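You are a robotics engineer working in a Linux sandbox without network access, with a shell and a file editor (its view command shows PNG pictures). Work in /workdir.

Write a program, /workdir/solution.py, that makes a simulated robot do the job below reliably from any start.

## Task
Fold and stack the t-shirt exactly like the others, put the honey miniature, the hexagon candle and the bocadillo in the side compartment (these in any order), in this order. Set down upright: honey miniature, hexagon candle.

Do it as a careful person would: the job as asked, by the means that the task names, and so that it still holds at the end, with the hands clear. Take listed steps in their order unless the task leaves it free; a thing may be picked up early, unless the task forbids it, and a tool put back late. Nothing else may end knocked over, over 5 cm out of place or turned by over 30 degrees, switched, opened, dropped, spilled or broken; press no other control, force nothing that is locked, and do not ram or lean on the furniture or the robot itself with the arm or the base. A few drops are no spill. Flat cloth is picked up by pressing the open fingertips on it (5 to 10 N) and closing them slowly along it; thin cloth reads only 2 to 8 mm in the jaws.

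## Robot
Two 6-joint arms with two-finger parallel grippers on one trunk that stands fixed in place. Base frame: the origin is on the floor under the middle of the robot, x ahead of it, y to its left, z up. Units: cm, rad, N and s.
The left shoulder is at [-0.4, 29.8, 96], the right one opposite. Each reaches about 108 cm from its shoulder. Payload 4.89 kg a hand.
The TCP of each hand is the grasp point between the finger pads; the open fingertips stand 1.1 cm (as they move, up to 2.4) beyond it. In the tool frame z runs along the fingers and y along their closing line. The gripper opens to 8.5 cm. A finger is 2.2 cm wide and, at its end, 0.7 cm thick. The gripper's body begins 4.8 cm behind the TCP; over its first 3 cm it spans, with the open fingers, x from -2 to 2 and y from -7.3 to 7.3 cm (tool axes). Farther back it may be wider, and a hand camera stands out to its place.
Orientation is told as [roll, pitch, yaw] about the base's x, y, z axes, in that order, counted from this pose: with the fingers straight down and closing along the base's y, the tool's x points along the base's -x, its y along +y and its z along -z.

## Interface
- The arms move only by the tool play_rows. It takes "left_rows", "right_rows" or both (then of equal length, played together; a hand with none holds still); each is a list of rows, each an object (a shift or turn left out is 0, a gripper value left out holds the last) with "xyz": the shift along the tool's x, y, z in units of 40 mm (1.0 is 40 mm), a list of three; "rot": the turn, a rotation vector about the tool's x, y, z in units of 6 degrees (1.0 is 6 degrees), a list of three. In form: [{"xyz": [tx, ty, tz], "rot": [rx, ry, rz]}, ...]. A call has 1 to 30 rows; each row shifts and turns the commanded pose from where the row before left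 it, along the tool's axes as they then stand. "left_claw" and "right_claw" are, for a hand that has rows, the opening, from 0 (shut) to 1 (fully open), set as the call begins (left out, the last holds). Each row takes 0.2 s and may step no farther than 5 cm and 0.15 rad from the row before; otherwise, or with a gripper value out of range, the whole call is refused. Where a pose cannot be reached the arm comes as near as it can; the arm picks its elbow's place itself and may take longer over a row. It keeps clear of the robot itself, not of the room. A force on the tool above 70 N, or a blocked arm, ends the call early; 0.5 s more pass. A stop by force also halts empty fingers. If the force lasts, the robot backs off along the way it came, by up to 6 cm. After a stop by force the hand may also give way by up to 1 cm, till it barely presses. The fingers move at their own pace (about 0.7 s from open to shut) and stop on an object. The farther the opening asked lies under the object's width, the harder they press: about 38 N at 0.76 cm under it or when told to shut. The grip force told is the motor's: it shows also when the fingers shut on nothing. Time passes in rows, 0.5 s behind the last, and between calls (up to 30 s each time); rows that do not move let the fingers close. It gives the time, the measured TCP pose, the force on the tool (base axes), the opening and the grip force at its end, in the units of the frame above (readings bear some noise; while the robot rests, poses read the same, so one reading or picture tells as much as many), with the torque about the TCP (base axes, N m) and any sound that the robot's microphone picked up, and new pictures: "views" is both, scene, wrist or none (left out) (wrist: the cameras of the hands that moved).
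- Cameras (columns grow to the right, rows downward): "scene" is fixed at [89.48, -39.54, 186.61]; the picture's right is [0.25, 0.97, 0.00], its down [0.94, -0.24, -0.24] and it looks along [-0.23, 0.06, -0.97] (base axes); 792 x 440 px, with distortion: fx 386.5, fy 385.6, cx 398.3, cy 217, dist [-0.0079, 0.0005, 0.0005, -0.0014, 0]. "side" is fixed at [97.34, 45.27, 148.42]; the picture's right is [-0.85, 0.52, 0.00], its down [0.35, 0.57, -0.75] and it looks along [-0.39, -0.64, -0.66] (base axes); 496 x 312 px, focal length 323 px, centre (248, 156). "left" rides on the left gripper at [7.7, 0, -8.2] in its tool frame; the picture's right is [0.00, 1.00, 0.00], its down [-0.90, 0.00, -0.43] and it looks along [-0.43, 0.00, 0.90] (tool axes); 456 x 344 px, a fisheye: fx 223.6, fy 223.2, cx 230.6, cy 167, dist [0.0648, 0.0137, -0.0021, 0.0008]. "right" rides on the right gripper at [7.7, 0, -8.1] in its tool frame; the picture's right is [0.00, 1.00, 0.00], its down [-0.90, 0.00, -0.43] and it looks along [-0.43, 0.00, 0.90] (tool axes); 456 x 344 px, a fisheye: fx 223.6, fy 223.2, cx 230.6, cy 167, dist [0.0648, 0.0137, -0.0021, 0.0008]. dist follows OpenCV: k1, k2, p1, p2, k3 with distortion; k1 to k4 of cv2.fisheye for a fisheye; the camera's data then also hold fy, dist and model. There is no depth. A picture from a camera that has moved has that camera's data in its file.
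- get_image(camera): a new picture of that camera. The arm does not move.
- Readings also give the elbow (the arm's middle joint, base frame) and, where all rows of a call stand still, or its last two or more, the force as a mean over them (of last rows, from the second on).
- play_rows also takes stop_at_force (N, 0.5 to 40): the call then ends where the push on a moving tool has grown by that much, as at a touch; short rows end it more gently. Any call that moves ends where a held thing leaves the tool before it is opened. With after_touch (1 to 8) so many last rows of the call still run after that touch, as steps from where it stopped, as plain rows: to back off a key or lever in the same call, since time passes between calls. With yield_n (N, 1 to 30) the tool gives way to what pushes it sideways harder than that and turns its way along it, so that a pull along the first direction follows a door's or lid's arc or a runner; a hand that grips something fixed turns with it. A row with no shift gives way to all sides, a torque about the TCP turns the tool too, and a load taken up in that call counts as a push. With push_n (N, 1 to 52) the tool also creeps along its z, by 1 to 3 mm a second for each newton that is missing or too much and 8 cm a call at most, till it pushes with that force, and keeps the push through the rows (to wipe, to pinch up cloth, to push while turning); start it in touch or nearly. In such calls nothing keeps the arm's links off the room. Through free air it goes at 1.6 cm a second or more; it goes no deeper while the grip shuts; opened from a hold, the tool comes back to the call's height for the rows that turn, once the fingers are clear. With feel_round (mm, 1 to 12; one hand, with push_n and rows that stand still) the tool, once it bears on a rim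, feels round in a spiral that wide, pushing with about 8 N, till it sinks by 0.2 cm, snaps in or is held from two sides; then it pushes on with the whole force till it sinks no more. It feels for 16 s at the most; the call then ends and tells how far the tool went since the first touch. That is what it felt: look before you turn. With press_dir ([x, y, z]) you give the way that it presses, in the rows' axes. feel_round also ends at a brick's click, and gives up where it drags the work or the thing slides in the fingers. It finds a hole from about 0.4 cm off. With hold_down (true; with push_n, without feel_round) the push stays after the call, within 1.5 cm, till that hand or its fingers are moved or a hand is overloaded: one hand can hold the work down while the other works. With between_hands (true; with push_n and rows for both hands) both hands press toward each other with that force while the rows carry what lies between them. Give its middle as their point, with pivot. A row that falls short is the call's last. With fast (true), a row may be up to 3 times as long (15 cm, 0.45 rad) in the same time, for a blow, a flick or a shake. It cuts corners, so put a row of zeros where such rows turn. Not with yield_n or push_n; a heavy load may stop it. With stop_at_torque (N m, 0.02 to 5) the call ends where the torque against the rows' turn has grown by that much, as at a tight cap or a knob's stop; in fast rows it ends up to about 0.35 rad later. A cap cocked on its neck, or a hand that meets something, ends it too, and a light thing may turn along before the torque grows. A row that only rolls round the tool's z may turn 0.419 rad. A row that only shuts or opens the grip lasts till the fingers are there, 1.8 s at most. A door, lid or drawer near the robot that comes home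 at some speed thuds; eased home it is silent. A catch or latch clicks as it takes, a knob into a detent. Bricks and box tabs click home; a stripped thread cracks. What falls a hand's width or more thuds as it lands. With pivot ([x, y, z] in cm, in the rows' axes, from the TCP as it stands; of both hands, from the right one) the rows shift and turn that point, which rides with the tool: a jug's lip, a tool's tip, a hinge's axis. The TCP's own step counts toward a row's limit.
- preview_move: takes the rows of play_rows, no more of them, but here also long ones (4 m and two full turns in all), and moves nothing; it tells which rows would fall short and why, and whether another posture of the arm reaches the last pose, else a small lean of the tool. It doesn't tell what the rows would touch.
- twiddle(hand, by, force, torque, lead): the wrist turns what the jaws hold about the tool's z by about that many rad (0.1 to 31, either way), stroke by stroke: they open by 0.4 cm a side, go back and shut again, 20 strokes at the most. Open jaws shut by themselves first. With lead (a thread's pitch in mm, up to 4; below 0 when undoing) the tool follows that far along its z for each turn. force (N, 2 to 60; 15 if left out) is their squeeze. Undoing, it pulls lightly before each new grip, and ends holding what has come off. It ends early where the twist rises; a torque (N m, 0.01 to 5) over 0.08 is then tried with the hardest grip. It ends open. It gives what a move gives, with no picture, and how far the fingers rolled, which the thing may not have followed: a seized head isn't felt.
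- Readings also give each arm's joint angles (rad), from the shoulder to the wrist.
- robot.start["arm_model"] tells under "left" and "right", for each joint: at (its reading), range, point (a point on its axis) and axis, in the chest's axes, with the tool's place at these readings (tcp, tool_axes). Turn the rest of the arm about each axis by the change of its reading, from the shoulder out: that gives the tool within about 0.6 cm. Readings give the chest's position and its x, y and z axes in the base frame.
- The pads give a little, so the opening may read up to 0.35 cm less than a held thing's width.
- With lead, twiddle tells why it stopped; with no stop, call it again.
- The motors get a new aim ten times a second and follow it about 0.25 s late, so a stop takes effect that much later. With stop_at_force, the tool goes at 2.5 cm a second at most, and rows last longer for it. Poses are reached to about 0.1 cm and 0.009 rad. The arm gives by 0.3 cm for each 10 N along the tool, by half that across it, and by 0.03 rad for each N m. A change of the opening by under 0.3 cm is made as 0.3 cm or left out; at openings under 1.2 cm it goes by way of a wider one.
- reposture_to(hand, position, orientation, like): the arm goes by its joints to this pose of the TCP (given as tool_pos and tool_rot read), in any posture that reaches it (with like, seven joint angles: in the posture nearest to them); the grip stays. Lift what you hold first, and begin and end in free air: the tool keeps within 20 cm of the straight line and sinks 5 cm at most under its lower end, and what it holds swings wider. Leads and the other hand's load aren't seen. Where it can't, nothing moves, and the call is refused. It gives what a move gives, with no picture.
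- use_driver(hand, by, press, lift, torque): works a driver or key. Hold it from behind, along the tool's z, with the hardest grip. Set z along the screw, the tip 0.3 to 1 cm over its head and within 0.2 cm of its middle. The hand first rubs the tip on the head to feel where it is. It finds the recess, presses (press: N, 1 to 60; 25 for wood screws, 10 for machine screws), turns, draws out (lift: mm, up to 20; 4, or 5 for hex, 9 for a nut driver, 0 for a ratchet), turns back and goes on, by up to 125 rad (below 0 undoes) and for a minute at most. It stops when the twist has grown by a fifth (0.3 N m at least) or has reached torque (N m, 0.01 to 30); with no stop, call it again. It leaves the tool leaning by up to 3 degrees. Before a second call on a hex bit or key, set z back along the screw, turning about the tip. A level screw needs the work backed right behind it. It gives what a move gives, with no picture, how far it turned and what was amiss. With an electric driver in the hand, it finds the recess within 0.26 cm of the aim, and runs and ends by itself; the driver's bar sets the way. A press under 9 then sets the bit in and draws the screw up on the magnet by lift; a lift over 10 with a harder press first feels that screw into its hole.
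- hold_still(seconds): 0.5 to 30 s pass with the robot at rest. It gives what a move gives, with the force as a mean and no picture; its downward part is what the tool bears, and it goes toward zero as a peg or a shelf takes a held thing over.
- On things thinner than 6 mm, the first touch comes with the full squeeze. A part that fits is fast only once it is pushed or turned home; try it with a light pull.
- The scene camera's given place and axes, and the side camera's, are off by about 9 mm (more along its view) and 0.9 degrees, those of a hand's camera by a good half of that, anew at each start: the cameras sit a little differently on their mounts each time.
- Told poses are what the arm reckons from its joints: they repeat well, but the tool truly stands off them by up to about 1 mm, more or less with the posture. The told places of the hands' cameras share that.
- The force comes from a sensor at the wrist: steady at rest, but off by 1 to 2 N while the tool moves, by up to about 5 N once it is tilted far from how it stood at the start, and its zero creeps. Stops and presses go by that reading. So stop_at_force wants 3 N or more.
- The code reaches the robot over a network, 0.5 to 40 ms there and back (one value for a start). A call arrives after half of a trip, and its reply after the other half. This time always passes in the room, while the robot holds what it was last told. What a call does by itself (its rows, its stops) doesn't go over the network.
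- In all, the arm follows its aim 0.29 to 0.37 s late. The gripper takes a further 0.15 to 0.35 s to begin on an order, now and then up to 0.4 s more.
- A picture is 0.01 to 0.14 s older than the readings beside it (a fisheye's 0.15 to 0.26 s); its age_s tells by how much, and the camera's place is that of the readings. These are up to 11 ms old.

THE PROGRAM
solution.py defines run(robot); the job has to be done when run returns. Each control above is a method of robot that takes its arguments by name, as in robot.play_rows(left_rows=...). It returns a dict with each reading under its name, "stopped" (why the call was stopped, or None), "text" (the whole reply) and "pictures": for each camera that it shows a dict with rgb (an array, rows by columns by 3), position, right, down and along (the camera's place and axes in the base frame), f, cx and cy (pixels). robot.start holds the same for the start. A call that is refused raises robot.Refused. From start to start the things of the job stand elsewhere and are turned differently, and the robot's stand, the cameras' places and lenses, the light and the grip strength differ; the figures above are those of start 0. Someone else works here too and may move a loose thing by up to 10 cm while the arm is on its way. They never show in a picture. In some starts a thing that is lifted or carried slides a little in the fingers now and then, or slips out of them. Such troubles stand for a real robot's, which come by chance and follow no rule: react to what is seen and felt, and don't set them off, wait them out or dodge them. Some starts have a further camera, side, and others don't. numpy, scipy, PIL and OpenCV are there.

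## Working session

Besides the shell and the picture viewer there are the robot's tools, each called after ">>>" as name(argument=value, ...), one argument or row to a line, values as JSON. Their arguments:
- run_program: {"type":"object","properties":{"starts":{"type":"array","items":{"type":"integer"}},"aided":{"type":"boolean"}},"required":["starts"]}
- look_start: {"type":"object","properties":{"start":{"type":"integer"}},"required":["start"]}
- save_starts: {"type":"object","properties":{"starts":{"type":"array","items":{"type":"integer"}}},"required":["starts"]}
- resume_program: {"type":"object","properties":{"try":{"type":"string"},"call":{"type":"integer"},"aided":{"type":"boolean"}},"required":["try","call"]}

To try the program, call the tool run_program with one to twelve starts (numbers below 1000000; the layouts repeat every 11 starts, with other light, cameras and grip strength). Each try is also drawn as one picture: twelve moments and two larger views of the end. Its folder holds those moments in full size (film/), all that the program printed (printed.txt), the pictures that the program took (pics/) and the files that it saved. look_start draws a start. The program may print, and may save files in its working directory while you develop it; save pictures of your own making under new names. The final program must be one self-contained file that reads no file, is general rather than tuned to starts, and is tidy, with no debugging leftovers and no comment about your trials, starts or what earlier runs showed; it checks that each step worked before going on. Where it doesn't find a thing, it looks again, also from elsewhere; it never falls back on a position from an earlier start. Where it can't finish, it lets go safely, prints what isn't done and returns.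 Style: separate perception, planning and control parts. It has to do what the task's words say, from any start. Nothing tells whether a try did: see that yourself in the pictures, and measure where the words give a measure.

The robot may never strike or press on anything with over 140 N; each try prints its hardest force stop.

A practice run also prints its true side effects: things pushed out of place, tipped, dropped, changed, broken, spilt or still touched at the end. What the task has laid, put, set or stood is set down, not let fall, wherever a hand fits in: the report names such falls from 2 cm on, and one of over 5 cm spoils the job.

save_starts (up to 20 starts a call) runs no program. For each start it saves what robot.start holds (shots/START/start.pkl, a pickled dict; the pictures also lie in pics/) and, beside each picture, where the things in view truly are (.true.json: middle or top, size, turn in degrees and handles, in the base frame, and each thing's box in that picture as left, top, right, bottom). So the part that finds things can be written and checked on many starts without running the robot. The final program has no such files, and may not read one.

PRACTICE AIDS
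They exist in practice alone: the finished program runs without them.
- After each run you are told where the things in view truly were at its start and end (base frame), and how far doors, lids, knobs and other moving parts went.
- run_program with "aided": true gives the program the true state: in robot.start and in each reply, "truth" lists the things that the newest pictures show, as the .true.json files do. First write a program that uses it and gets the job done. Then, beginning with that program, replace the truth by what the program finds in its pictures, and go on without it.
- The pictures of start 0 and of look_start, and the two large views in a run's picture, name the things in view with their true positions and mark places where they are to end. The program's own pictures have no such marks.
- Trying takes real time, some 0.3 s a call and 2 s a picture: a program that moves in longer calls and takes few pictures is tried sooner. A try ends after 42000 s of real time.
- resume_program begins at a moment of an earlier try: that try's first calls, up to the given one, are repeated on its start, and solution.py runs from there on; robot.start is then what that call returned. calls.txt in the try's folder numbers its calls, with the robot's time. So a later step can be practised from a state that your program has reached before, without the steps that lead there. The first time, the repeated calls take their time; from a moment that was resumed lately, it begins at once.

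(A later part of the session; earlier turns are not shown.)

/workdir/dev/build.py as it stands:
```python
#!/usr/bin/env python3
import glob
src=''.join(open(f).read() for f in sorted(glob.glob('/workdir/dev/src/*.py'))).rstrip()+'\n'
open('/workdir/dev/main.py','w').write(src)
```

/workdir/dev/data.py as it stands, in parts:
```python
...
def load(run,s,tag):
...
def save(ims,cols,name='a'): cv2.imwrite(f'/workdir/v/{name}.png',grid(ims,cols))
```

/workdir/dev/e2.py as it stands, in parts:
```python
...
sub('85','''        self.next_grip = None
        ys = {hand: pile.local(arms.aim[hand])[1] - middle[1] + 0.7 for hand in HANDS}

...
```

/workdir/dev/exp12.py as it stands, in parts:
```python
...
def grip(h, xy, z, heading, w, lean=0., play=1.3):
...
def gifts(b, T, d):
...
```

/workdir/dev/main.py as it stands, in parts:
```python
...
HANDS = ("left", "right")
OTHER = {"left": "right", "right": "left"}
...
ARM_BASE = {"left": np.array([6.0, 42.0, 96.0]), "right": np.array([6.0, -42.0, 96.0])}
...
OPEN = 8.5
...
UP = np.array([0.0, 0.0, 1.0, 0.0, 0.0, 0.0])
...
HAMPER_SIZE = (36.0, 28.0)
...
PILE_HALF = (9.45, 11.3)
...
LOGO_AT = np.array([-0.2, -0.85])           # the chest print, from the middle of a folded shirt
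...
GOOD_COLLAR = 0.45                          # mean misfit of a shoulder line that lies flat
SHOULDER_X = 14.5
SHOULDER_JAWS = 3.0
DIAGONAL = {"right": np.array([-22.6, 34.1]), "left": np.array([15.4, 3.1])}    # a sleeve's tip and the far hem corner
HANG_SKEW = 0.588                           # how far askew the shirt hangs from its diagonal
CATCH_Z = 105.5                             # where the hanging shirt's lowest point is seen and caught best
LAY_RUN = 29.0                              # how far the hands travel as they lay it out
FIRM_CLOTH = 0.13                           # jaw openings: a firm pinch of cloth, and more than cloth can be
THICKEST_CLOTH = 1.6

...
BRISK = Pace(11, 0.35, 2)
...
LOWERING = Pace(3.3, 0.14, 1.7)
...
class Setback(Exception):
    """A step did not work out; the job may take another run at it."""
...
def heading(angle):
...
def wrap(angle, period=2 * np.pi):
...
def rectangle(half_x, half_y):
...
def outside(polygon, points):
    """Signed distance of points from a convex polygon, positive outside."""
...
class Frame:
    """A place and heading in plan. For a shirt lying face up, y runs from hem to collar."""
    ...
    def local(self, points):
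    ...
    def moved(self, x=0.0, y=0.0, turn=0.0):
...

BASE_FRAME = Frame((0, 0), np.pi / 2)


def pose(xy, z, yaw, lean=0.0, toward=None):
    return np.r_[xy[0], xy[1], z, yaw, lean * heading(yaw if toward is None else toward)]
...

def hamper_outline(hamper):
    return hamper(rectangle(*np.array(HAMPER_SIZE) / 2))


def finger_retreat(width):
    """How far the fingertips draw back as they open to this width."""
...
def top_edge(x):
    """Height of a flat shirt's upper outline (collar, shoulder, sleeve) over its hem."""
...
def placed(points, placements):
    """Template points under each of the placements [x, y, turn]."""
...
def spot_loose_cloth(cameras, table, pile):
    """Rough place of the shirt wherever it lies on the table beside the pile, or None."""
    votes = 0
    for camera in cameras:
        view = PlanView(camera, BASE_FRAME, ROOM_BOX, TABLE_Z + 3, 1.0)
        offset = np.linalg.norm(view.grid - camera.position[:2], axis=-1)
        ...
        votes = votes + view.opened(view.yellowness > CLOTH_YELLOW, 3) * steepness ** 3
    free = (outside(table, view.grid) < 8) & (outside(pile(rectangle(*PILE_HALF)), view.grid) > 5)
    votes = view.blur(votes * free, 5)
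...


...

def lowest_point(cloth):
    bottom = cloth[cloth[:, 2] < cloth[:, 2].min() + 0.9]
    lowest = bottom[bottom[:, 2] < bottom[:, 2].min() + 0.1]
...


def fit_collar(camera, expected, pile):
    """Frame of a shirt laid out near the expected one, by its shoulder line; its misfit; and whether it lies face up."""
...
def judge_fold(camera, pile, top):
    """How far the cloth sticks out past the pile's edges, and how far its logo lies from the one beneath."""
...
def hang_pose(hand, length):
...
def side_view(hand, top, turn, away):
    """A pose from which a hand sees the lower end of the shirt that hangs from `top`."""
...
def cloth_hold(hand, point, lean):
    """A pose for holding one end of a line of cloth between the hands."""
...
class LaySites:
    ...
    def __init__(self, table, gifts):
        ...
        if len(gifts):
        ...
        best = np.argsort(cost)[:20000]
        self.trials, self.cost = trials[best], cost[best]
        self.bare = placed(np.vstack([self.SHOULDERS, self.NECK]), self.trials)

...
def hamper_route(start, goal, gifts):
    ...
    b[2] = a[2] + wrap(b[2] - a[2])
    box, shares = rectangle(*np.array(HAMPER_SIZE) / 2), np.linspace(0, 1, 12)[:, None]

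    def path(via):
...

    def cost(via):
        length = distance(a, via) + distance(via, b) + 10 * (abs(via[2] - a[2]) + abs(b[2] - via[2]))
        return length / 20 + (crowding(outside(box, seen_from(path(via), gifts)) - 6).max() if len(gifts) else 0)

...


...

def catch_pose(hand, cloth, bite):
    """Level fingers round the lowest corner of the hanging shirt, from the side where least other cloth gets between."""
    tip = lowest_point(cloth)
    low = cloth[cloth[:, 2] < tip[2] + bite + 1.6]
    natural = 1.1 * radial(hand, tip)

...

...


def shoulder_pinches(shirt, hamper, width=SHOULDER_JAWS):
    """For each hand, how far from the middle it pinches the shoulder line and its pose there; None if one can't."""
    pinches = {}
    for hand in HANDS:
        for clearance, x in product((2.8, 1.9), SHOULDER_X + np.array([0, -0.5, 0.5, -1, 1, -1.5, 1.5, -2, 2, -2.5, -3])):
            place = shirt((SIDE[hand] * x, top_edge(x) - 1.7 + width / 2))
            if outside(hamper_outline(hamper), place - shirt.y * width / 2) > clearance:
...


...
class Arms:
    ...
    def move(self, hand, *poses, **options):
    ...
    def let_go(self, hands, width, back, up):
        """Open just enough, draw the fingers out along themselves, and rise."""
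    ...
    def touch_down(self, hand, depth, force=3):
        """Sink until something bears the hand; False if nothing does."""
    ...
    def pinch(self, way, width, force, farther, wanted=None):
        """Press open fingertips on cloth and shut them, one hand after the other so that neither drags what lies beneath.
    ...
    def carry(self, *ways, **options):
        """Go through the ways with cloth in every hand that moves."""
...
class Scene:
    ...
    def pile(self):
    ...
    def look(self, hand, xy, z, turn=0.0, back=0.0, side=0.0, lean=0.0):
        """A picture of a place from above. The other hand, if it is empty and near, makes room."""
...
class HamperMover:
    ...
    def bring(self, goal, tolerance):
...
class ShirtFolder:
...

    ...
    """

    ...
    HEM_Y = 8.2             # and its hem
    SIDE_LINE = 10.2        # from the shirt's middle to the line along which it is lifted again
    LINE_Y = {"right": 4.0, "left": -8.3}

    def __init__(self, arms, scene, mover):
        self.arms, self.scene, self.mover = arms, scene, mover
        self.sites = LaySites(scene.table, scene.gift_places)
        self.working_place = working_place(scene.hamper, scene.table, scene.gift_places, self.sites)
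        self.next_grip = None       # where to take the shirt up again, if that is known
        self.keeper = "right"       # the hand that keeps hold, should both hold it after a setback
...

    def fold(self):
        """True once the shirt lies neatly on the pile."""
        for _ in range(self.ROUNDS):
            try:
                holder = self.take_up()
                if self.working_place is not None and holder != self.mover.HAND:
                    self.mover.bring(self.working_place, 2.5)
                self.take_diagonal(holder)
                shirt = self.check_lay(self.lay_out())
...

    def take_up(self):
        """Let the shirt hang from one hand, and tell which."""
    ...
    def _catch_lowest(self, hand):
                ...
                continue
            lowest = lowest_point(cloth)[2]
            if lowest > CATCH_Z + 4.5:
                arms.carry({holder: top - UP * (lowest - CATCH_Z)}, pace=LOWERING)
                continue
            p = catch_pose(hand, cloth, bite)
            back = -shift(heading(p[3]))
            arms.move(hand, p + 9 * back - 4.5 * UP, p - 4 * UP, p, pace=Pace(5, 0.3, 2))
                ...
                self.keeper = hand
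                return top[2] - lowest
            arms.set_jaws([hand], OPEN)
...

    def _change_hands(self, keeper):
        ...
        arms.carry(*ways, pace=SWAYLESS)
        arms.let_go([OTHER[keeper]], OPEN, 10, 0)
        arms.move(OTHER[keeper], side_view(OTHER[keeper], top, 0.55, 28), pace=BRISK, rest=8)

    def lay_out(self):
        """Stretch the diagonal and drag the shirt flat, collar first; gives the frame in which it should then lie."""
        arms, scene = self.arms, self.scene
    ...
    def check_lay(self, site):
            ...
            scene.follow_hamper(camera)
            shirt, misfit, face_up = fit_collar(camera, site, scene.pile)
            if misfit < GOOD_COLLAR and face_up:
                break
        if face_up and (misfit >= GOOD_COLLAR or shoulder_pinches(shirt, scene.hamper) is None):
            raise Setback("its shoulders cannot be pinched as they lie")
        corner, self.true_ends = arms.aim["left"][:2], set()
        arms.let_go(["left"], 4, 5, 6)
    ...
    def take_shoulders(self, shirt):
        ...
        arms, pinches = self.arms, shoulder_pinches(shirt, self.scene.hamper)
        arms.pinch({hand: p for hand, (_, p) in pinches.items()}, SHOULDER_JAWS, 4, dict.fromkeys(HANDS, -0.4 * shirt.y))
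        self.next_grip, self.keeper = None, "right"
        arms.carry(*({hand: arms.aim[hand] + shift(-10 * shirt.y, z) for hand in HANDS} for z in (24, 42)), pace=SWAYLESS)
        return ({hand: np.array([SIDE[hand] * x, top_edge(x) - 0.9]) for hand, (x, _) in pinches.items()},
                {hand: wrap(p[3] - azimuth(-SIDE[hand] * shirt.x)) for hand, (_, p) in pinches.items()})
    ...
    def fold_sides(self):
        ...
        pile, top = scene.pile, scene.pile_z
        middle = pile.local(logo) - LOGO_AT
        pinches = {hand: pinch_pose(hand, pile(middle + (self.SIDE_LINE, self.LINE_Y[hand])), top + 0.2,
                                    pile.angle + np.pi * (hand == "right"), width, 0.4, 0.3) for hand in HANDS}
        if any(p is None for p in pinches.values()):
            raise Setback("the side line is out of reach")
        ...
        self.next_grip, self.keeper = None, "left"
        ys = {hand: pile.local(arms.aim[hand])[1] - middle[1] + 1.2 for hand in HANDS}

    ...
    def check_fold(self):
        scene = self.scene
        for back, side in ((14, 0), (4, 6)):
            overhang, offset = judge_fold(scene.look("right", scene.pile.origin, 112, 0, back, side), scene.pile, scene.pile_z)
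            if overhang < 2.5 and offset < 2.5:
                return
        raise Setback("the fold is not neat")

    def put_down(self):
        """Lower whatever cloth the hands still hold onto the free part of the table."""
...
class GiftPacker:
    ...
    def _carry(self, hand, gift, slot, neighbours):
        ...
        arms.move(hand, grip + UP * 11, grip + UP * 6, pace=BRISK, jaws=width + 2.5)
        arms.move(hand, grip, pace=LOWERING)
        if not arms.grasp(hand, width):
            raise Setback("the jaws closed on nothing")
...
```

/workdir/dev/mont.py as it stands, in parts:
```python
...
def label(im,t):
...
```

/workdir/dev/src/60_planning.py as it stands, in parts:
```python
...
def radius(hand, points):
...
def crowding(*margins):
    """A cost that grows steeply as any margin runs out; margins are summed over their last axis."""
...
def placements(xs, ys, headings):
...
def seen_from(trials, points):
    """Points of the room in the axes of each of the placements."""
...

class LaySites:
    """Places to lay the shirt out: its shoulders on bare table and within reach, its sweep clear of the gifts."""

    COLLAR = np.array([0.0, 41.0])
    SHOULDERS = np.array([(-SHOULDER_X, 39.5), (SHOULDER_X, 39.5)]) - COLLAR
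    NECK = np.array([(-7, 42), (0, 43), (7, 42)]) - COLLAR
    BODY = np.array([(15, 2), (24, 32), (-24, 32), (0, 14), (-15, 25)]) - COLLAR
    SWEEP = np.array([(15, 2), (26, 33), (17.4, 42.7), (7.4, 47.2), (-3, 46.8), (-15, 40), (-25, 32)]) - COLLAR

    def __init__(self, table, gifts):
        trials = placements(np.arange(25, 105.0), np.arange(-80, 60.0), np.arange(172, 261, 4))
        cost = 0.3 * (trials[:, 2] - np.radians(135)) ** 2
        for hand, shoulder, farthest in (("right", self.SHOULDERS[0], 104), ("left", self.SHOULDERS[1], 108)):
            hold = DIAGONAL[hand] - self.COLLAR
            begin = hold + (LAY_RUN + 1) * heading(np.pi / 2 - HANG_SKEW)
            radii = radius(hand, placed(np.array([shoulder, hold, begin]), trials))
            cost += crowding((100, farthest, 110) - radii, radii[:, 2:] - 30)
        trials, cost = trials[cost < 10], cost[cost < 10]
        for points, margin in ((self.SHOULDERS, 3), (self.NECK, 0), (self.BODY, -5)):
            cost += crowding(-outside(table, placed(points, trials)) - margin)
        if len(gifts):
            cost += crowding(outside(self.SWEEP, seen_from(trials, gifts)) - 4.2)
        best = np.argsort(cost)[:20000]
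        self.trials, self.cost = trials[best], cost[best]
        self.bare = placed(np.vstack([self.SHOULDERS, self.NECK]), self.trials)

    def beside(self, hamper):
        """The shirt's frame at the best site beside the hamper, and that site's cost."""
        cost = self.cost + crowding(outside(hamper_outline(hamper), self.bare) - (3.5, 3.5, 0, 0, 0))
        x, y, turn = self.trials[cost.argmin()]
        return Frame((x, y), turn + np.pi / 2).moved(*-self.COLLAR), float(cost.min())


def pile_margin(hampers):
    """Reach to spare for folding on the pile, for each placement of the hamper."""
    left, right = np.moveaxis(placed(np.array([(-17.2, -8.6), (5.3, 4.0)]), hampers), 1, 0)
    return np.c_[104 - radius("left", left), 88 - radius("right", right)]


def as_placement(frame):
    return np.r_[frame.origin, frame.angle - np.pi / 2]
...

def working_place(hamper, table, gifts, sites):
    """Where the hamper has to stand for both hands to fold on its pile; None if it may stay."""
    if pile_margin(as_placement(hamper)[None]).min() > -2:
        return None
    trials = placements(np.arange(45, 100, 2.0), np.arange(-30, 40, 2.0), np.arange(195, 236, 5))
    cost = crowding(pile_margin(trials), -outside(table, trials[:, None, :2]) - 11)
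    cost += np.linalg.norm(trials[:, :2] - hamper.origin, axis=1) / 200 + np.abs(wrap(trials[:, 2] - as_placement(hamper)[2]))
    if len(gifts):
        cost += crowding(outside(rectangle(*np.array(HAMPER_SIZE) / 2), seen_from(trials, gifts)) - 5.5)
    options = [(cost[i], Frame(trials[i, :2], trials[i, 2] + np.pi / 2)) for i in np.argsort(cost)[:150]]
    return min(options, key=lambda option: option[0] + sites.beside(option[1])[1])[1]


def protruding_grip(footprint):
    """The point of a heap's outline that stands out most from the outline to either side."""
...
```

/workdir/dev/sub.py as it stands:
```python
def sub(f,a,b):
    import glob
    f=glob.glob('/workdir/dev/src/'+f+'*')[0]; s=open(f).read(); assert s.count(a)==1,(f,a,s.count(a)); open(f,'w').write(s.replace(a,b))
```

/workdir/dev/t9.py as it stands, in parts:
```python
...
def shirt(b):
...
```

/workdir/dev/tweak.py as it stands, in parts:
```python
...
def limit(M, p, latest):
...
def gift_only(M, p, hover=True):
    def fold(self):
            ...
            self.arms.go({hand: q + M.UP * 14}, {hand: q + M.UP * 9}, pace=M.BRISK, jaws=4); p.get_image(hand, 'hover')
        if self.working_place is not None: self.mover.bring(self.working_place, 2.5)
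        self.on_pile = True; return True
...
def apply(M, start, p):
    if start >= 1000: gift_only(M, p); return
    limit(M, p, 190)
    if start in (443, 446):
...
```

```bash
cd /workdir/dev; grep -vE 'lowest_point|catch_pose' ../runs/017_start449/log.txt | sed -n '/find_shirt/,/take_shoulders/p' | cut -c1-210 | sed 's/; the commanded pose is now the measured one//' | head -50; python lay.py 017 445 448 449
```

```text
#45 [54s r142] > find_shirt
#50 [57s r153]    spot_loose_cloth [ 83. -62.] cpu0.0
#54 [63s r165] < find_shirt ([ 86.76 -62.99] arr(278, 2)) L[ 44.03  41.98 130.4 ] F[0.3 0.3 0.3] w8.51 R[ 90.04 -64.04  97.23] F[ 0.8 -1.2  1.4] w8.51
#54 [63s r165]    protruding_grip ([ 75.88 -59.41] [ 0.94 -0.34] False) cpu0.0
#54 [63s r165]    sleeve_grip ([ 86.76 -62.99] [ 0.94 -0.34] False) cpu0.0
#54 [63s r165]    loose_pinch (right [ 86.76 -62.99  74.18  -3.19   0.    -0.  ]) cpu0.0
#57 [72s r432]   touch touch_down stopped in row 29 (right hand): the force on the tool changed by as much as was asked; the commanded pose now  L[ 44.03  41.97 130.41] F[ 0.7  0.  -0.1] w8.51 R[ 86.9  -62.99  
#59 [74s r520]      press L[ 44.01  42.   130.41] F[0.1 0.  0.5] w8.51 R[ 86.84 -62.97  79.08] F[-0.5  0.1  2.1] w4.05
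#60 [75s r562]      press L[ 44.02  41.98 130.41] F[ 0.1 -0.1 -0.2] w8.51 R[ 86.85 -62.98  78.88] F[-0.2  0.2  3.7] w4.08
#61 [80s r942]      pinch L[ 44.01  41.99 130.41] F[ 0.  -0.1 -0.1] w8.51 R[ 86.9  -62.96  78.87] F[-0.1  0.7  4. ] w0.72
#64 [90s r1365] < take_up right L[ 42.57  12.02 113.19] F[1.6 2.3 0.2] w8.51 R[ 65.44 -20.75 151.16] F[ 2.5 -3.5  1.3] w0.65
#64 [90s r1365] > _catch_lowest
#83 [112s r2176]      catch_lowest L[ 67.03 -16.28 107.27] F[ 2.7  2.9 -0.6] w0.25 R[ 65.46 -20.72 135.16] F[ 2.9 -3.7  1.4] w0.65
#83 [112s r2176] < _catch_lowest 28.6 L[ 67.03 -16.28 107.27] F[ 2.7  2.9 -0.6] w0.25 R[ 65.46 -20.72 135.16] F[ 2.9 -3.7  1.4] w0.65
#83 [112s r2176] > _change_hands
#87 [121s r2511]   !! change_hands stopped in row 5 (right hand): the force on the tool passed its limit at 70 N (the readings are from after the L[ 65.75  20.11 149.68] F[ 3.1  1.2 -0.8] w0.25 R[ 51.38   2.76 
#87 [121s r2511] < SETBACK _change_hands stopped in row 5 (right hand): the force on the tool passed its limit at 70 N (the readings are from after the stop) L[ 65.75
#87 [121s r2511] > take_up
#89 [124s r2596] < take_up left L[ 65.73  20.2  149.74] F[ 2.2  1.1 -0.3] w0.25 R[ 42.74 -11.97 113.14] F[ 2.2 -2.9  0.8] w8.51
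#89 [124s r2596] > _catch_lowest
#99 [136s r2845]      catch_lowest L[ 65.75  20.18 149.73] F[2.2 1.2 0.2] w0.25 R[ 67.52  14.59 103.86] F[ 3.2 -4.5 -2.2] w0.25
#99 [136s r2845] < _catch_lowest 48.2 L[ 65.75  20.18 149.73] F[2.2 1.2 0.2] w0.25 R[ 67.52  14.59 103.86] F[ 3.2 -4.5 -2.2] w0.25
#99 [136s r2845] > _change_hands
#103 [147s r3165] < _change_hands None L[ 39.05  -9.52 105.67] F[2.1 1.1 0.9] w8.47 R[ 65.73 -20.77 151.35] F[ 2.9 -3.9  1.5] w0.25
#103 [147s r3165] > _catch_lowest
#113 [158s r3432]      catch_lowest L[ 60.11 -14.19 105.02] F[ 2.4  3.2 -0.7] w0.21 R[ 65.73 -20.77 151.35] F[ 2.6 -4.1  1.9] w0.25
#113 [158s r3432] < _catch_lowest 44.6 L[ 60.11 -14.19 105.02] F[ 2.4  3.2 -0.7] w0.21 R[ 65.73 -20.77 151.35] F[ 2.6 -4.1  1.9] w0.25
#113 [158s r3432] > lay_out
#115 [162s r3512]      stretch L[ 66.18  -8.39 112.22] F[ 1.5  1.9 -0.5] w0.21 R[ 78.67 -55.86 110.62] F[ 1.9 -2.1  1.9] w0.25
#116 [163s r3527]      stretch L[ 65.94  -7.73 112.31] F[ 1.4  0.8 -0.7] w0.21 R[ 78.9  -56.55 110.53] F[ 1.6 -2.   1.4] w0.25
#117 [164s r3542]      stretch L[ 65.81  -6.97 112.33] F[ 1.5  0.5 -0.7] w0.21 R[ 79.03 -57.27 110.5 ] F[ 1.3 -1.3  1.8] w0.25
#118 [164s r3561]      stretch L[ 65.67  -6.27 112.46] F[ 2.3 -0.2 -0.6] w0.21 R[ 79.16 -57.96 110.39] F[ 1.  -0.6  2.2] w0.25
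#118 [164s r3561]    span 51.0
#123 [171s r3711] < lay_out F(112.4,-9.5,228.0) L[95.17  0.6  78.79] F[1.  1.1 0. ] w0.21 R[103.23 -51.96  90.08] F[ 1.1 -2.3  1.4] w4.05
#123 [171s r3711] > check_lay
#125 [173s r3761]    fit_hamper (F(62.6,-10.0,230.9) 0.0461) cpu0.0
#125 [173s r3762]    fit_hamper (F(62.6,-10.0,230.9) 0.0461) cpu0.9
#125 [173s r3762]    fit_collar (F(109.8,-2.1,248.4) 0.832 False) cpu0.1
#127 [176s r3826]    fit_hamper (F(63.0,-10.2,231.3) 0.0192) cpu0.0
#127 [176s r3827]    fit_hamper (F(63.0,-10.2,231.3) 0.0192) cpu0.9
#127 [176s r3827]    fit_collar (F(109.3,-2.0,248.4) 0.878 False) cpu0.1
#129 [180s r3872] < SETBACK check_lay it does not lie face up L[93.92  2.43 89.1 ] F[ 1.1  0.7 -0.1] w4.01 R[ 89.22 -28.09 114.67] F[-0.1 -0.4  0.8] w8.51
#129 [180s r3872] > take_up
#129 [180s r3872]    loose_pinch (right [99.36 -4.81 74.73  1.03  0.26  0.43]) cpu0.0
#135 [193s r3939]      press L[93.93  2.48 89.11] F[1.  0.3 0.3] w4.01 R[99.01 -5.57 77.19] F[ 0.  -1.8  3.9] w4.08
#136 [199s r4041]      pinch L[93.92  2.48 89.11] F[1.  0.5 0.3] w4.01 R[99.01 -5.55 77.38] F[ 0.7 -1.4  4.2] w0.47
#138 [206s r4185] < take_up right L[ 41.15  12.99 112.24] F[ 1.7  1.9 -0.4] w8.51 R[ 65.72 -20.72 151.28] F[ 2.9 -3.8  1.6] w0.47
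#138 [206s r4185] > _catch_lowest
#148 [218s r4491]      catch_lowest L[ 63.58 -22.2  103.11] F[ 2.   3.9 -1.5] w0.0 R[ 65.74 -20.66 151.31] F[ 2.8 -4.   1.8] w0.47
#160 [234s r4792]      catch_lowest L[ 63.42 -22.74 103.63] F[ 2.3  4.  -1.2] w0.21 R[ 65.75 -20.67 151.29] F[ 2.9 -3.9  2. ] w0.47
```

View /workdir/v/a.png

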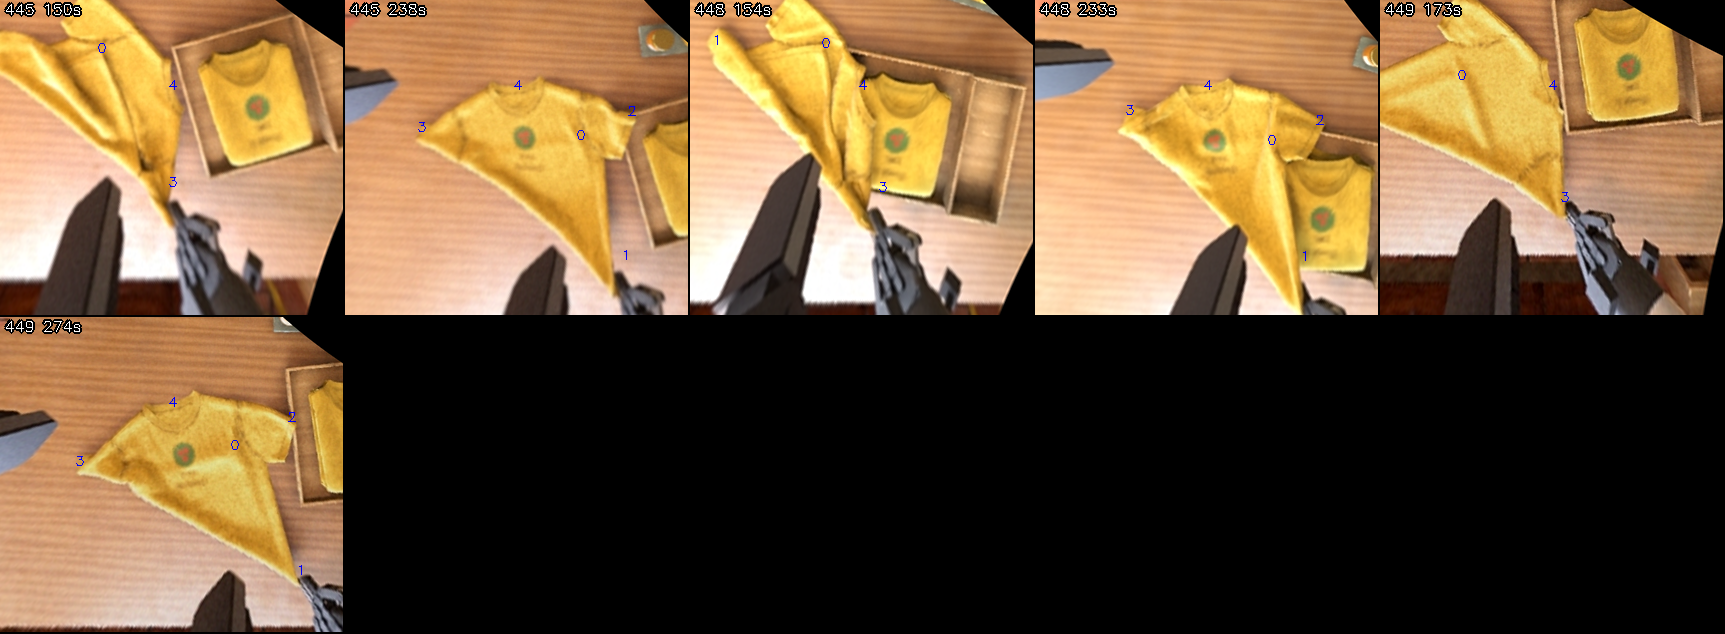

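```bash
cd /workdir/dev; grep -E '^#8[4-9]' ../runs/017_start449/log.txt | cut -c1-400; sed -n '84,90p' ../runs/017_start449/calls.txt | cut -c1-200; ls ../runs/017_start449/film; python - <<'E'
from main import *; from data import *
import main as M
for span in (28,45):
  keeper='left'; top=hang_pose(keeper,45); across=np.array([0,1.]); steep=.9
  middle = top[:3] - span / 2 * np.r_[across * np.cos(steep), np.sin(steep)]
  p=cloth_hold('right',middle-span/2*np.r_[across*np.cos(steep),np.sin(steep)],1.2); print(p,side_view('right',top,.55,28))
E
```

```text
#87 [121s r2511]   !! change_hands stopped in row 5 (right hand): the force on the tool passed its limit at 70 N (the readings are from after the L[ 65.75  20.11 149.68] F[ 3.1  1.2 -0.8] w0.25 R[ 51.38   2.76 120.67] F[ 1.5 -3.9  1.1] w8.51
#87 [121s r2511] < SETBACK _change_hands stopped in row 5 (right hand): the force on the tool passed its limit at 70 N (the readings are from after the stop); the commanded pose is now the measured one L[ 65.75  20.11 149.68] F[ 3.1  1.2 -0.8] w0.25 R[ 51.38   2.76 120.67] F[ 1.5 -3.9  1.1] w8.51
#87 [121s r2511] > take_up
#89 [124s r2596] < take_up left L[ 65.73  20.2  149.74] F[ 2.2  1.1 -0.3] w0.25 R[ 42.74 -11.97 113.14] F[ 2.2 -2.9  0.8] w8.51
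#89 [124s r2596] > _catch_lowest
84 116.2 s play_rows
85 118.5 s play_rows
86 119.5 s play_rows
87 121.0 s play_rows
88 122.2 s play_rows
89 124.4 s play_rows
90 126.4 s play_rows
00_0s.png
01_23s.png
02_47s.png
03_72s.png
04_99s.png
05_132s.png
06_164s.png
07_201s.png
08_251s.png
09_298s.png
10_350s.png
11_409s.png
[ 68.     2.59 128.57   1.12   0.52   1.08] [ 43.37  11.35 106.     0.31   1.     0.32]
[ 68.    -7.97 115.25   1.     0.65   1.01] [ 43.37  11.35 106.     0.31   1.     0.32]
```

```bash
cd /workdir/dev; cp -r src src_017; python - <<'E'
from sub import sub
sub('10','''LAY_RUN = 29.0                              # how far the hands travel as they lay it out
''','''LAY_RUN = 29.0                              # how far the hands travel as they lay it out
LAY_DRIFT = (0.5, -3.2, 0.0)                # the shift and turn by which they drag it along
''')
s=open('src/60_planning.py').read()
a=s.index('class LaySites:'); b=s.index('def as_placement')
s=s[:a]+'''class LaySites:
    """Places to lay the shirt out: its shoulders on bare table and within reach, its sweep clear of the gifts."""

    COLLAR = np.array([0.0, 41.0])
    SHOULDERS = [(-SHOULDER_X, 39.5), (SHOULDER_X, 39.5)]
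    NECK = [(-7, 42), (0, 43), (7, 42)]
    CHEST = [(-20, 33), (-10, 33), (0, 33), (10, 33), (-3, 24), (10, 24)]
    BODY = [(15, 2), (24, 32), (-24, 32), (0, 14), (-15, 25)]
    SWEEP = np.array([(15, 2), (26, 33), (17.4, 42.7), (7.4, 47.2), (-3, 46.8), (-15, 40), (-25, 32)]) - COLLAR

    def __init__(self, table, gifts, drift):
        lying = Frame(-self.COLLAR, np.pi / 2).moved(*drift)
        trials = placements(np.arange(25, 105.0), np.arange(-80, 60.0), np.arange(180, 269, 4))
        cost = 0.3 * (trials[:, 2] - np.radians(135)) ** 2
        for hand, shoulder, farthest in zip(("right", "left"), lying(self.SHOULDERS), (104, 108)):
            hold = DIAGONAL[hand] - self.COLLAR
            begin = hold + (LAY_RUN + 1) * heading(np.pi / 2 - HANG_SKEW)
            radii = radius(hand, placed(np.array([shoulder, hold, begin]), trials))
            cost += crowding((100, farthest, 110) - radii, radii[:, 2:] - 30)
        trials, cost = trials[cost < 3], cost[cost < 3]
        for points, margin in ((self.SHOULDERS, 3), (self.NECK, 0), (self.BODY, -5)):
            cost += crowding(-outside(table, placed(lying(points), trials)) - margin)
        if len(gifts):
            cost += crowding(outside(self.SWEEP, seen_from(trials, gifts)) - 4.2)
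        best = np.argsort(cost)[:18000:3]
        self.trials, self.cost, self.drift = trials[best], cost[best], drift
        self.points = placed(lying(self.SHOULDERS + self.NECK + self.CHEST), self.trials)

    def beside(self, hamper):
        """The frame in which to lay the shirt at the best site beside the hamper, and that site's cost."""
        gaps = (np.abs(hamper.local(self.points)) - np.array(HAMPER_SIZE) / 2).max(-1)
        cost = self.cost + crowding(gaps[:, :5] - (5.5, 5.5, 1, 1, 1)) + 0.15 * (gaps[:, 5:] < 0).sum(1)
        x, y, turn = self.trials[cost.argmin()]
        return Frame((x, y), turn + np.pi / 2).moved(*-self.COLLAR), float(cost.min())


def pile_margin(hampers):
    """Reach to spare for folding on the pile, for each placement of the hamper."""
    left, *right = np.moveaxis(placed(np.array([(-17.2, -8.6), (5.3, 4.0), (-26, -12)]), hampers), 1, 0)
    return np.c_[107 - radius("left", left), (93, 98) - radius("right", right).T]


'''+s[b:]
a=s.index('def working_place'); b=s.index('def protruding_grip')
s=s[:a]+'''def working_place(hamper, table, gifts, sites):
    """Where the hamper has to stand for both hands to fold on its pile, with room beside it to lay the shirt out."""
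    here = as_placement(hamper)
    trials = placements(np.arange(45, 100, 2.5), np.arange(-30, 40, 2.5), np.arange(185, 236, 10))
    cost = crowding(pile_margin(trials), -outside(table, trials[:, None, :2]) - 11)
    cost += 0.4 + np.linalg.norm(trials[:, :2] - here[:2], axis=1) / 150 + np.abs(wrap(trials[:, 2] - here[2])) / 4
    if len(gifts):
        cost += crowding(outside(rectangle(*np.array(HAMPER_SIZE) / 2), seen_from(trials, gifts)) - 5.5)
    options = [(crowding(pile_margin(here[None]))[0], hamper)]
    options += [(cost[i], Frame(trials[i, :2], trials[i, 2] + np.pi / 2)) for i in np.argsort(cost)[:500]]
    return min(options, key=lambda option: option[0] + sites.beside(option[1])[1])[1]


'''+s[b:]
open('src/60_planning.py','w').write(s)
E
python build.py; cat > t40.py <<'E'
import sys,time; from main import *; from data import *
W=pickle.load(open('world17.pkl','rb')); ims=[]; drift=eval(sys.argv[1]) if len(sys.argv)>1 else LAY_DRIFT
SH=np.array([(-15,0),(15,0),(15,26),(21,23),(25,31),(15,39),(5,44),(-5,44),(-15,39),(-25,31),(-21,23),(-15,26)])
for k,w in sorted(W.items()):
    im=np.full((400,330,3),255,np.uint8); px=lambda p:np.round(np.c_[(np.array(p).reshape(-1,2)[:,0]+10)*2,(100-np.array(p).reshape(-1,2)[:,1])*2]).astype(np.int32); t0=time.process_time()
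    H=Frame(*w['hamper']); S=LaySites(w['table'],w['gifts'],drift); wp=working_place(H,w['table'],w['gifts'],S); site,c=S.beside(wp); sw=site(S.SWEEP+S.COLLAR); ly=site.moved(*drift)
    cv2.polylines(im,[px(w['table'])],True,(120,70,0),2); cv2.polylines(im,[px(hamper_outline(H))],True,(0,150,0),1)
    if wp is not H: cv2.polylines(im,[px(hamper_outline(wp))],True,(0,150,0),2)
    for g in w['gifts']: cv2.circle(im,tuple(px(g)[0]),4,(255,0,0),-1)
    for h in HANDS: cv2.circle(im,tuple(px(ARM_BASE[h][:2])[0]),5,(0,0,0),-1)
    cv2.polylines(im,[px(ly(SH))],True,(200,150,0),1)
    sh=ly(LaySites.SHOULDERS)
    for p in sh: cv2.circle(im,tuple(px(p)[0]),2,(0,0,255),-1)
    print(k,'stay %.2f'%S.beside(H)[1],'site %.1f %.1f %.0f cost %.2f'%(*site.origin,np.degrees(site.angle)%360,c),'' if wp is H else (wp.origin,round(np.degrees(wp.angle))),'clear',outside(hamper_outline(wp),sh).round(1),'edge',(-outside(w['table'],sh)).round(1),'gift %.1f'%outside(sw,w['gifts']).min(),'margin',pile_margin(as_placement(wp)[None])[0].round(0),'cpu %.1f'%(time.process_time()-t0))
    ims.append(label(im,str(k)))
save(ims,6)
E
python t40.py
```

```text
0 stay 0.66 site 111.5 -5.5 224 cost 0.04 (array([60. ,  7.5]), 225) clear [41. 12.] edge [31.8 32.7] gift 12.7 margin [24. 24.  8.] cpu 2.5
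1 stay 1.02 site 107.5 -9.5 224 cost 0.04 (array([57.5,  2.5]), 215) clear [40.  11.4] edge [32.3 33.1] gift 11.3 margin [23. 28. 16.] cpu 2.6
2 stay 0.01 site 106.9 12.0 236 cost 0.49 (array([72.5, 17.5]), 185) clear [28.6  9.3] edge [5.9 8. ] gift 32.9 margin [20.  4. 10.] cpu 2.6
3 stay 0.28 site 111.5 -11.5 224 cost 0.28  clear [37.   8.8] edge [35.8 38.1] gift 17.6 margin [22. 35. 12.] cpu 2.5
4 stay 0.74 site 105.5 -14.5 224 cost 0.10 (array([50. , -7.5]), 235) clear [38.3  9.8] edge [36.6 37.5] gift 13.8 margin [25. 42. 20.] cpu 2.6
5 stay 0.58 site 106.4 -7.5 228 cost 0.04 (array([52.5,  0. ]), 235) clear [40.  11.2] edge [38.9 37.4] gift 17.3 margin [28. 35. 15.] cpu 2.5
6 stay 0.18 site 107.5 -14.5 224 cost 0.18  clear [38.1  9.4] edge [23.7 24. ] gift 10.5 margin [17. 28. 13.] cpu 2.6
7 stay 2.76 site 105.5 -12.5 224 cost 0.03 (array([60. ,  2.5]), 205) clear [39.9 12.5] edge [30.7 32. ] gift 12.3 margin [21. 25. 18.] cpu 2.6
8 stay 0.24 site 90.8 -36.3 212 cost 0.24  clear [27.3 10.1] edge [ 9.  15.5] gift 8.8 margin [ 5. 35. 15.] cpu 2.6
9 stay 2.97 site 108.4 -6.5 228 cost 0.05 (array([55. ,  2.5]), 235) clear [40.4 11.6] edge [35.9 34.6] gift 11.8 margin [27. 32. 11.] cpu 2.6
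10 stay 1.25 site 110.5 -5.5 224 cost 0.05 (array([62.5,  7.5]), 215) clear [39.7 11.1] edge [31.9 32.7] gift 10.3 margin [22. 21. 10.] cpu 2.7
```

View /workdir/v/a.png

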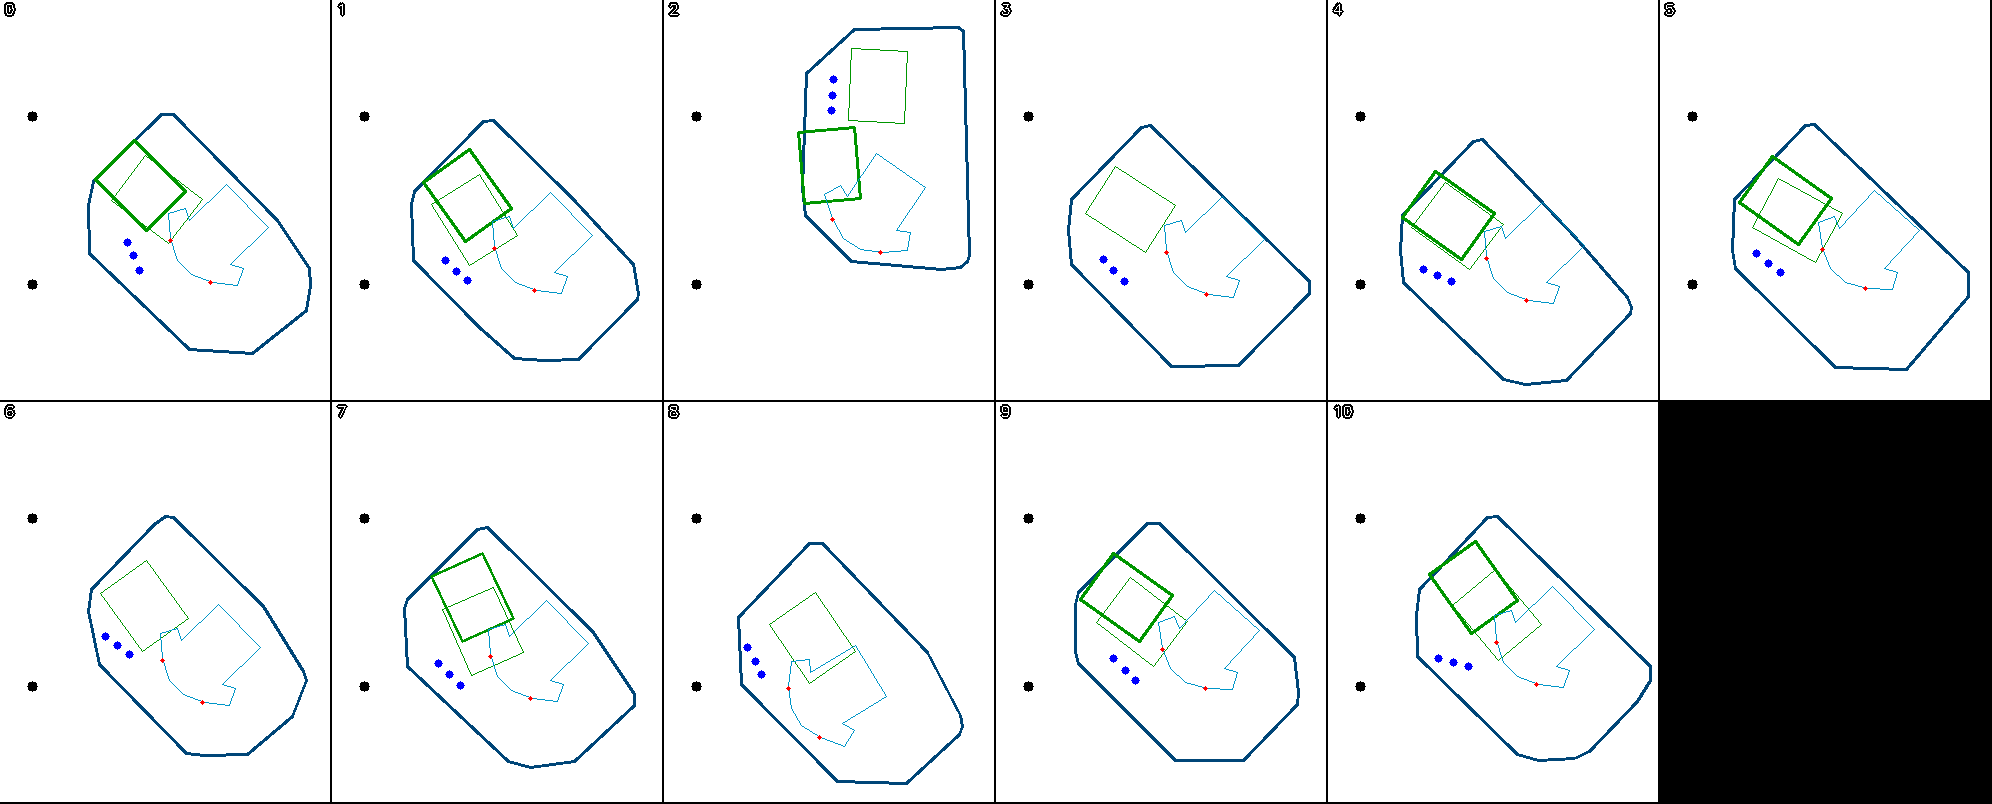

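```bash
cd /workdir/dev; python - <<'E'
from sub import sub
sub('60','''    cost += 0.4 + np.linalg.norm(trials[:, :2] - here[:2], axis=1) / 150 + np.abs(wrap(trials[:, 2] - here[2])) / 4
    if len(gifts):
        cost += crowding(outside(rectangle(*np.array(HAMPER_SIZE) / 2), seen_from(trials, gifts)) - 5.5)
''','''    cost += 0.03 * np.maximum(outside(table, placed(HAMPER_BOX, trials)), 0).sum(1)
    cost += 0.7 + np.linalg.norm(trials[:, :2] - here[:2], axis=1) / 150 + np.abs(wrap(trials[:, 2] - here[2])) / 4
    if len(gifts):
        cost += crowding(outside(HAMPER_BOX, seen_from(trials, gifts)) - 5.5)
''')
sub('60','''    box, shares = rectangle(*np.array(HAMPER_SIZE) / 2), np.linspace(0, 1, 12)[:, None]
''','''    shares = np.linspace(0, 1, 12)[:, None]
''')
sub('60','outside(box, seen_from','outside(HAMPER_BOX, seen_from')
sub('20','''def hamper_outline(hamper):
    return hamper(rectangle(*np.array(HAMPER_SIZE) / 2))


''','')
sub('20','''BASE_FRAME = Frame((0, 0), np.pi / 2)
''','''BASE_FRAME = Frame((0, 0), np.pi / 2)
HAMPER_BOX = rectangle(*np.array(HAMPER_SIZE) / 2)
PILE_BOX = rectangle(*PILE_HALF)
''')
import glob,re
for f in glob.glob('src/[3-9]*.py'):
    s=open(f).read(); s=re.sub(r'hamper_outline\(([\w.]+)\)',r'\1(HAMPER_BOX)',s).replace('(rectangle(*PILE_HALF))','(PILE_BOX)'); open(f,'w').write(s)
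sub('50','''def lowest_point(cloth):
    bottom =''','''def lowest_point(cloth, grip):
    """The lowest tip of hanging cloth. From a sleeve's very end the other sleeve hangs as low as the hem, but nearer."""
    if grip[2] - cloth[:, 2].min() > 46:
        cloth = cloth[np.linalg.norm((cloth - cloth[(cloth[:, 2] - 0.2 * cloth[:, 0]).argmin()])[:, :2], axis=1) < 5]
    bottom =''')
sub('60','''def catch_pose(hand, cloth, bite):
    """Level fingers round the lowest corner of the hanging shirt, from the side where least other cloth gets between."""
    tip = lowest_point(cloth)
''','''def catch_pose(hand, cloth, tip, bite):
    """Level fingers round the lowest tip of the hanging shirt, from the side where least other cloth gets between."""
''')
sub('85','''            lowest = lowest_point(cloth)[2]
            if lowest > CATCH_Z + 4.5:
                arms.carry({holder: top - UP * (lowest - CATCH_Z)}, pace=LOWERING)
                continue
            p = catch_pose(hand, cloth, bite)
''','''            tip = lowest_point(cloth, top)
            if tip[2] > CATCH_Z + 4.5:
                arms.carry({holder: top - UP * (tip[2] - CATCH_Z)}, pace=LOWERING)
                continue
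            p = catch_pose(hand, cloth, tip, bite)
''')
sub('85','return top[2] - lowest','return top[2] - tip[2]')
sub('85','''        arms.let_go([OTHER[keeper]], OPEN, 10, 0)
        arms.move(OTHER[keeper], side_view(OTHER[keeper], top, 0.55, 28), pace=BRISK, rest=8)''','''        arms.let_go([OTHER[keeper]], OPEN, 15, 0)
        arms.move(OTHER[keeper], side_view(OTHER[keeper], top, 0.55, 28), rest=6)''')
sub('10','SHOULDER_JAWS = 3.0\n','SHOULDER_JAWS = 3.4\nSHOULDER_BITE = 2.2                         # how far in from the shoulder line the inner finger comes down\n')
sub('60','def shoulder_pinches(shirt, hamper, width=SHOULDER_JAWS):','def shoulder_pinches(shirt, hamper):')
sub('60','    pinches = {}\n','    pinches, width = {}, SHOULDER_JAWS\n')
sub('60','top_edge(x) - 1.7 + width / 2','top_edge(x) - SHOULDER_BITE + width / 2')
sub('85','''        arms.pinch({hand: p for hand, (_, p) in pinches.items()}, SHOULDER_JAWS, 4, dict.fromkeys(HANDS, -0.4 * shirt.y))
''','''        arms.pinch({hand: p for hand, (_, p) in pinches.items()}, SHOULDER_JAWS, 4,
                   dict.fromkeys(HANDS, -0.3 * shirt.y), dict.fromkeys(HANDS, 0.19))
''')
sub('85','top_edge(x) - 0.9])','top_edge(x) - 0.55 * SHOULDER_BITE])')
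sub('85','''        self.sites = LaySites(scene.table, scene.gift_places)
        self.working_place = working_place(scene.hamper, scene.table, scene.gift_places, self.sites)
''','''        self.sites = LaySites(scene.table, scene.gift_places, LAY_DRIFT)
''')
sub('85','''        for _ in range(self.ROUNDS):
            try:
                holder = self.take_up()
                if self.working_place is not None and holder != self.mover.HAND:
                    self.mover.bring(self.working_place, 2.5)
''','''        scene = self.scene
        for _ in range(self.ROUNDS):
            try:
                place = working_place(scene.hamper, scene.table, scene.gift_places, self.sites)
                holder = self.take_up()
                if holder != self.mover.HAND:
                    self.mover.bring(place, 2.5)
''')
sub('85','''            shirt, misfit, face_up = fit_collar(camera, site, scene.pile)
            if misfit < GOOD_COLLAR and face_up:
                break
        if face_up and (misfit >= GOOD_COLLAR or shoulder_pinches(shirt, scene.hamper) is None):
            raise Setback("its shoulders cannot be pinched as they lie")
''','''            shirt, misfit, face_up = fit_collar(camera, site.moved(*LAY_DRIFT), scene.pile)
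            if misfit < GOOD_COLLAR and face_up:
                break
        if face_up and misfit >= GOOD_COLLAR:
            raise Setback("its shoulders do not lie flat")
        if face_up and shoulder_pinches(shirt, scene.hamper) is None:
            self.sites = LaySites(scene.table, scene.gift_places, (*site.local(shirt.origin), wrap(shirt.angle - site.angle)))
            raise Setback("its shoulders cannot be pinched where they lie")
''')
sub('60','self.trials, self.cost, self.drift = trials[best], cost[best], drift','self.trials, self.cost = trials[best], cost[best]')
sub('85','gives the frame in which it should then lie','gives the frame of the site')
sub('85','''        middle = pile.local(logo) - LOGO_AT
''','''        middle = pile.local(logo) - LOGO_AT
        if abs(middle[0] - self.MIDDLE_X) > 2.5 or abs(middle[1] - 0.3) > 1.5:
            raise Setback("its halves do not lie on one another")
''')
sub('85','middle[1] + 1.2 for','middle[1] + 0.7 for')
sub('85','SIDE_LINE = 10.2 ','SIDE_LINE = 10.0 ')
sub('85','''        for back, side in ((14, 0), (4, 6)):
            overhang, offset = judge_fold(scene.look("right", scene.pile.origin, 112, 0, back, side), scene.pile, scene.pile_z)
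            if overhang < 2.5 and offset < 2.5:''','''        for back, side in ((14, 0), (4, 6), (4, -6), (14, 10)):
            overhang, offset = judge_fold(scene.look("right", scene.pile.origin, 112, 0, back, side), scene.pile, scene.pile_z)
            if overhang < 2.0 and offset < 2.3:''')
sub('90','''        arms.move(hand, grip, pace=LOWERING)
''','''        if arms.touch_down(hand, 6, 5) and arms.aim[hand][2] > grip[2] + 1:
            raise Setback("a finger came down on something")
''')
E
python build.py; python t40.py | cut -c1-150; python - <<'E'
from main import *; from data import *
for h in pickle.load(open('hangs.pkl','rb')):
    c=h['cloth'].astype(float)
    if h['top'][2]-c[:,2].min()>46:
        t=lowest_point(c,h['top']); d=np.linalg.norm(h['k']-t,axis=1); print(h['name'],d.argmin(),'%.1f'%d.min(),end=' | ')
E
python - <<'E'
s=open('/workdir/dev/tweak.py').read()
s=s.replace("if self.working_place is not None: self.mover.bring(self.working_place, 2.5)","self.mover.bring(M.working_place(self.scene.hamper, self.scene.table, self.scene.gift_places, self.sites), 2.5)")
s=s[:s.index("    limit(M, p, 190)")]
open('/workdir/dev/tweak.py','w').write(s)
E
cat dryall.sh; python moved.py 017 | tail
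```

```text
220:0 1 0.9 | 221:0 1 0.8 | 223:0 1 0.8 | 224:0 1 0.5 | 225:0 1 0.8 | 226:0 1 0.6 | 227:0 1 0.8 | 228:0 1 0.2 | 229:0 1 0.7 | 230:0 1 1.0 | 330:0 1 0.9 | 331:0 1 0.8 | 332:0 1 1.3 | 334:0 1 0.8 | 335:0 1 0.5 | 336:0 1 1.1 | 338:0 1 0.3 | 339:0 1 1.0 | 340:0 1 0.5 | 440:0 1 0.8 | 441:0 1 0.5 | 441:1 1 1.1 | 442:0 1 0.9 | 443:0 1 0.3 | 444:0 1 0.4 | 446:0 1 0.4 | 447:0 1 0.5 | 448:3 1 2.2 | 449:2 1 0.9 | 449:4 1 1.4 | 449:5 1 1.2 | 449:6 3 0.7 | 450:0 1 1.0 | 453:0 1 0.7 | for m in ${@:-up down bad flip short untidy}; do ( python dry.py $m > /tmp/dry_$m.txt 2>&1 ) & done; wait
for m in ${@:-up down bad flip short untidy}; do echo == $m; grep -v "^Done\|Setback with the shirt: it does not lie face up\|fold is not neat\|cannot be pinched" /tmp/dry_$m.txt | sed 's/layout //; s/ clock /:/; s/ calls.*//' | tr '\n' ';' | cut -c1-1200; echo; done
443  | 058inspect_right bocadillo [ 54.2 -40.4  76.6]->[41.6 -4.3 76.4] tilt 0Traceback (most recent call last):
  File "/workdir/dev/t40.py", line 7, in <module>
    cv2.polylines(im,[px(w['table'])],True,(120,70,0),2); cv2.polylines(im,[px(hamper_outline(H))],True,(0,150,0),1)
                                                                               ^^^^^^^^^^^^^^
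NameError: name 'hamper_outline' is not defined. Did you mean: 'hamper_route'?
```

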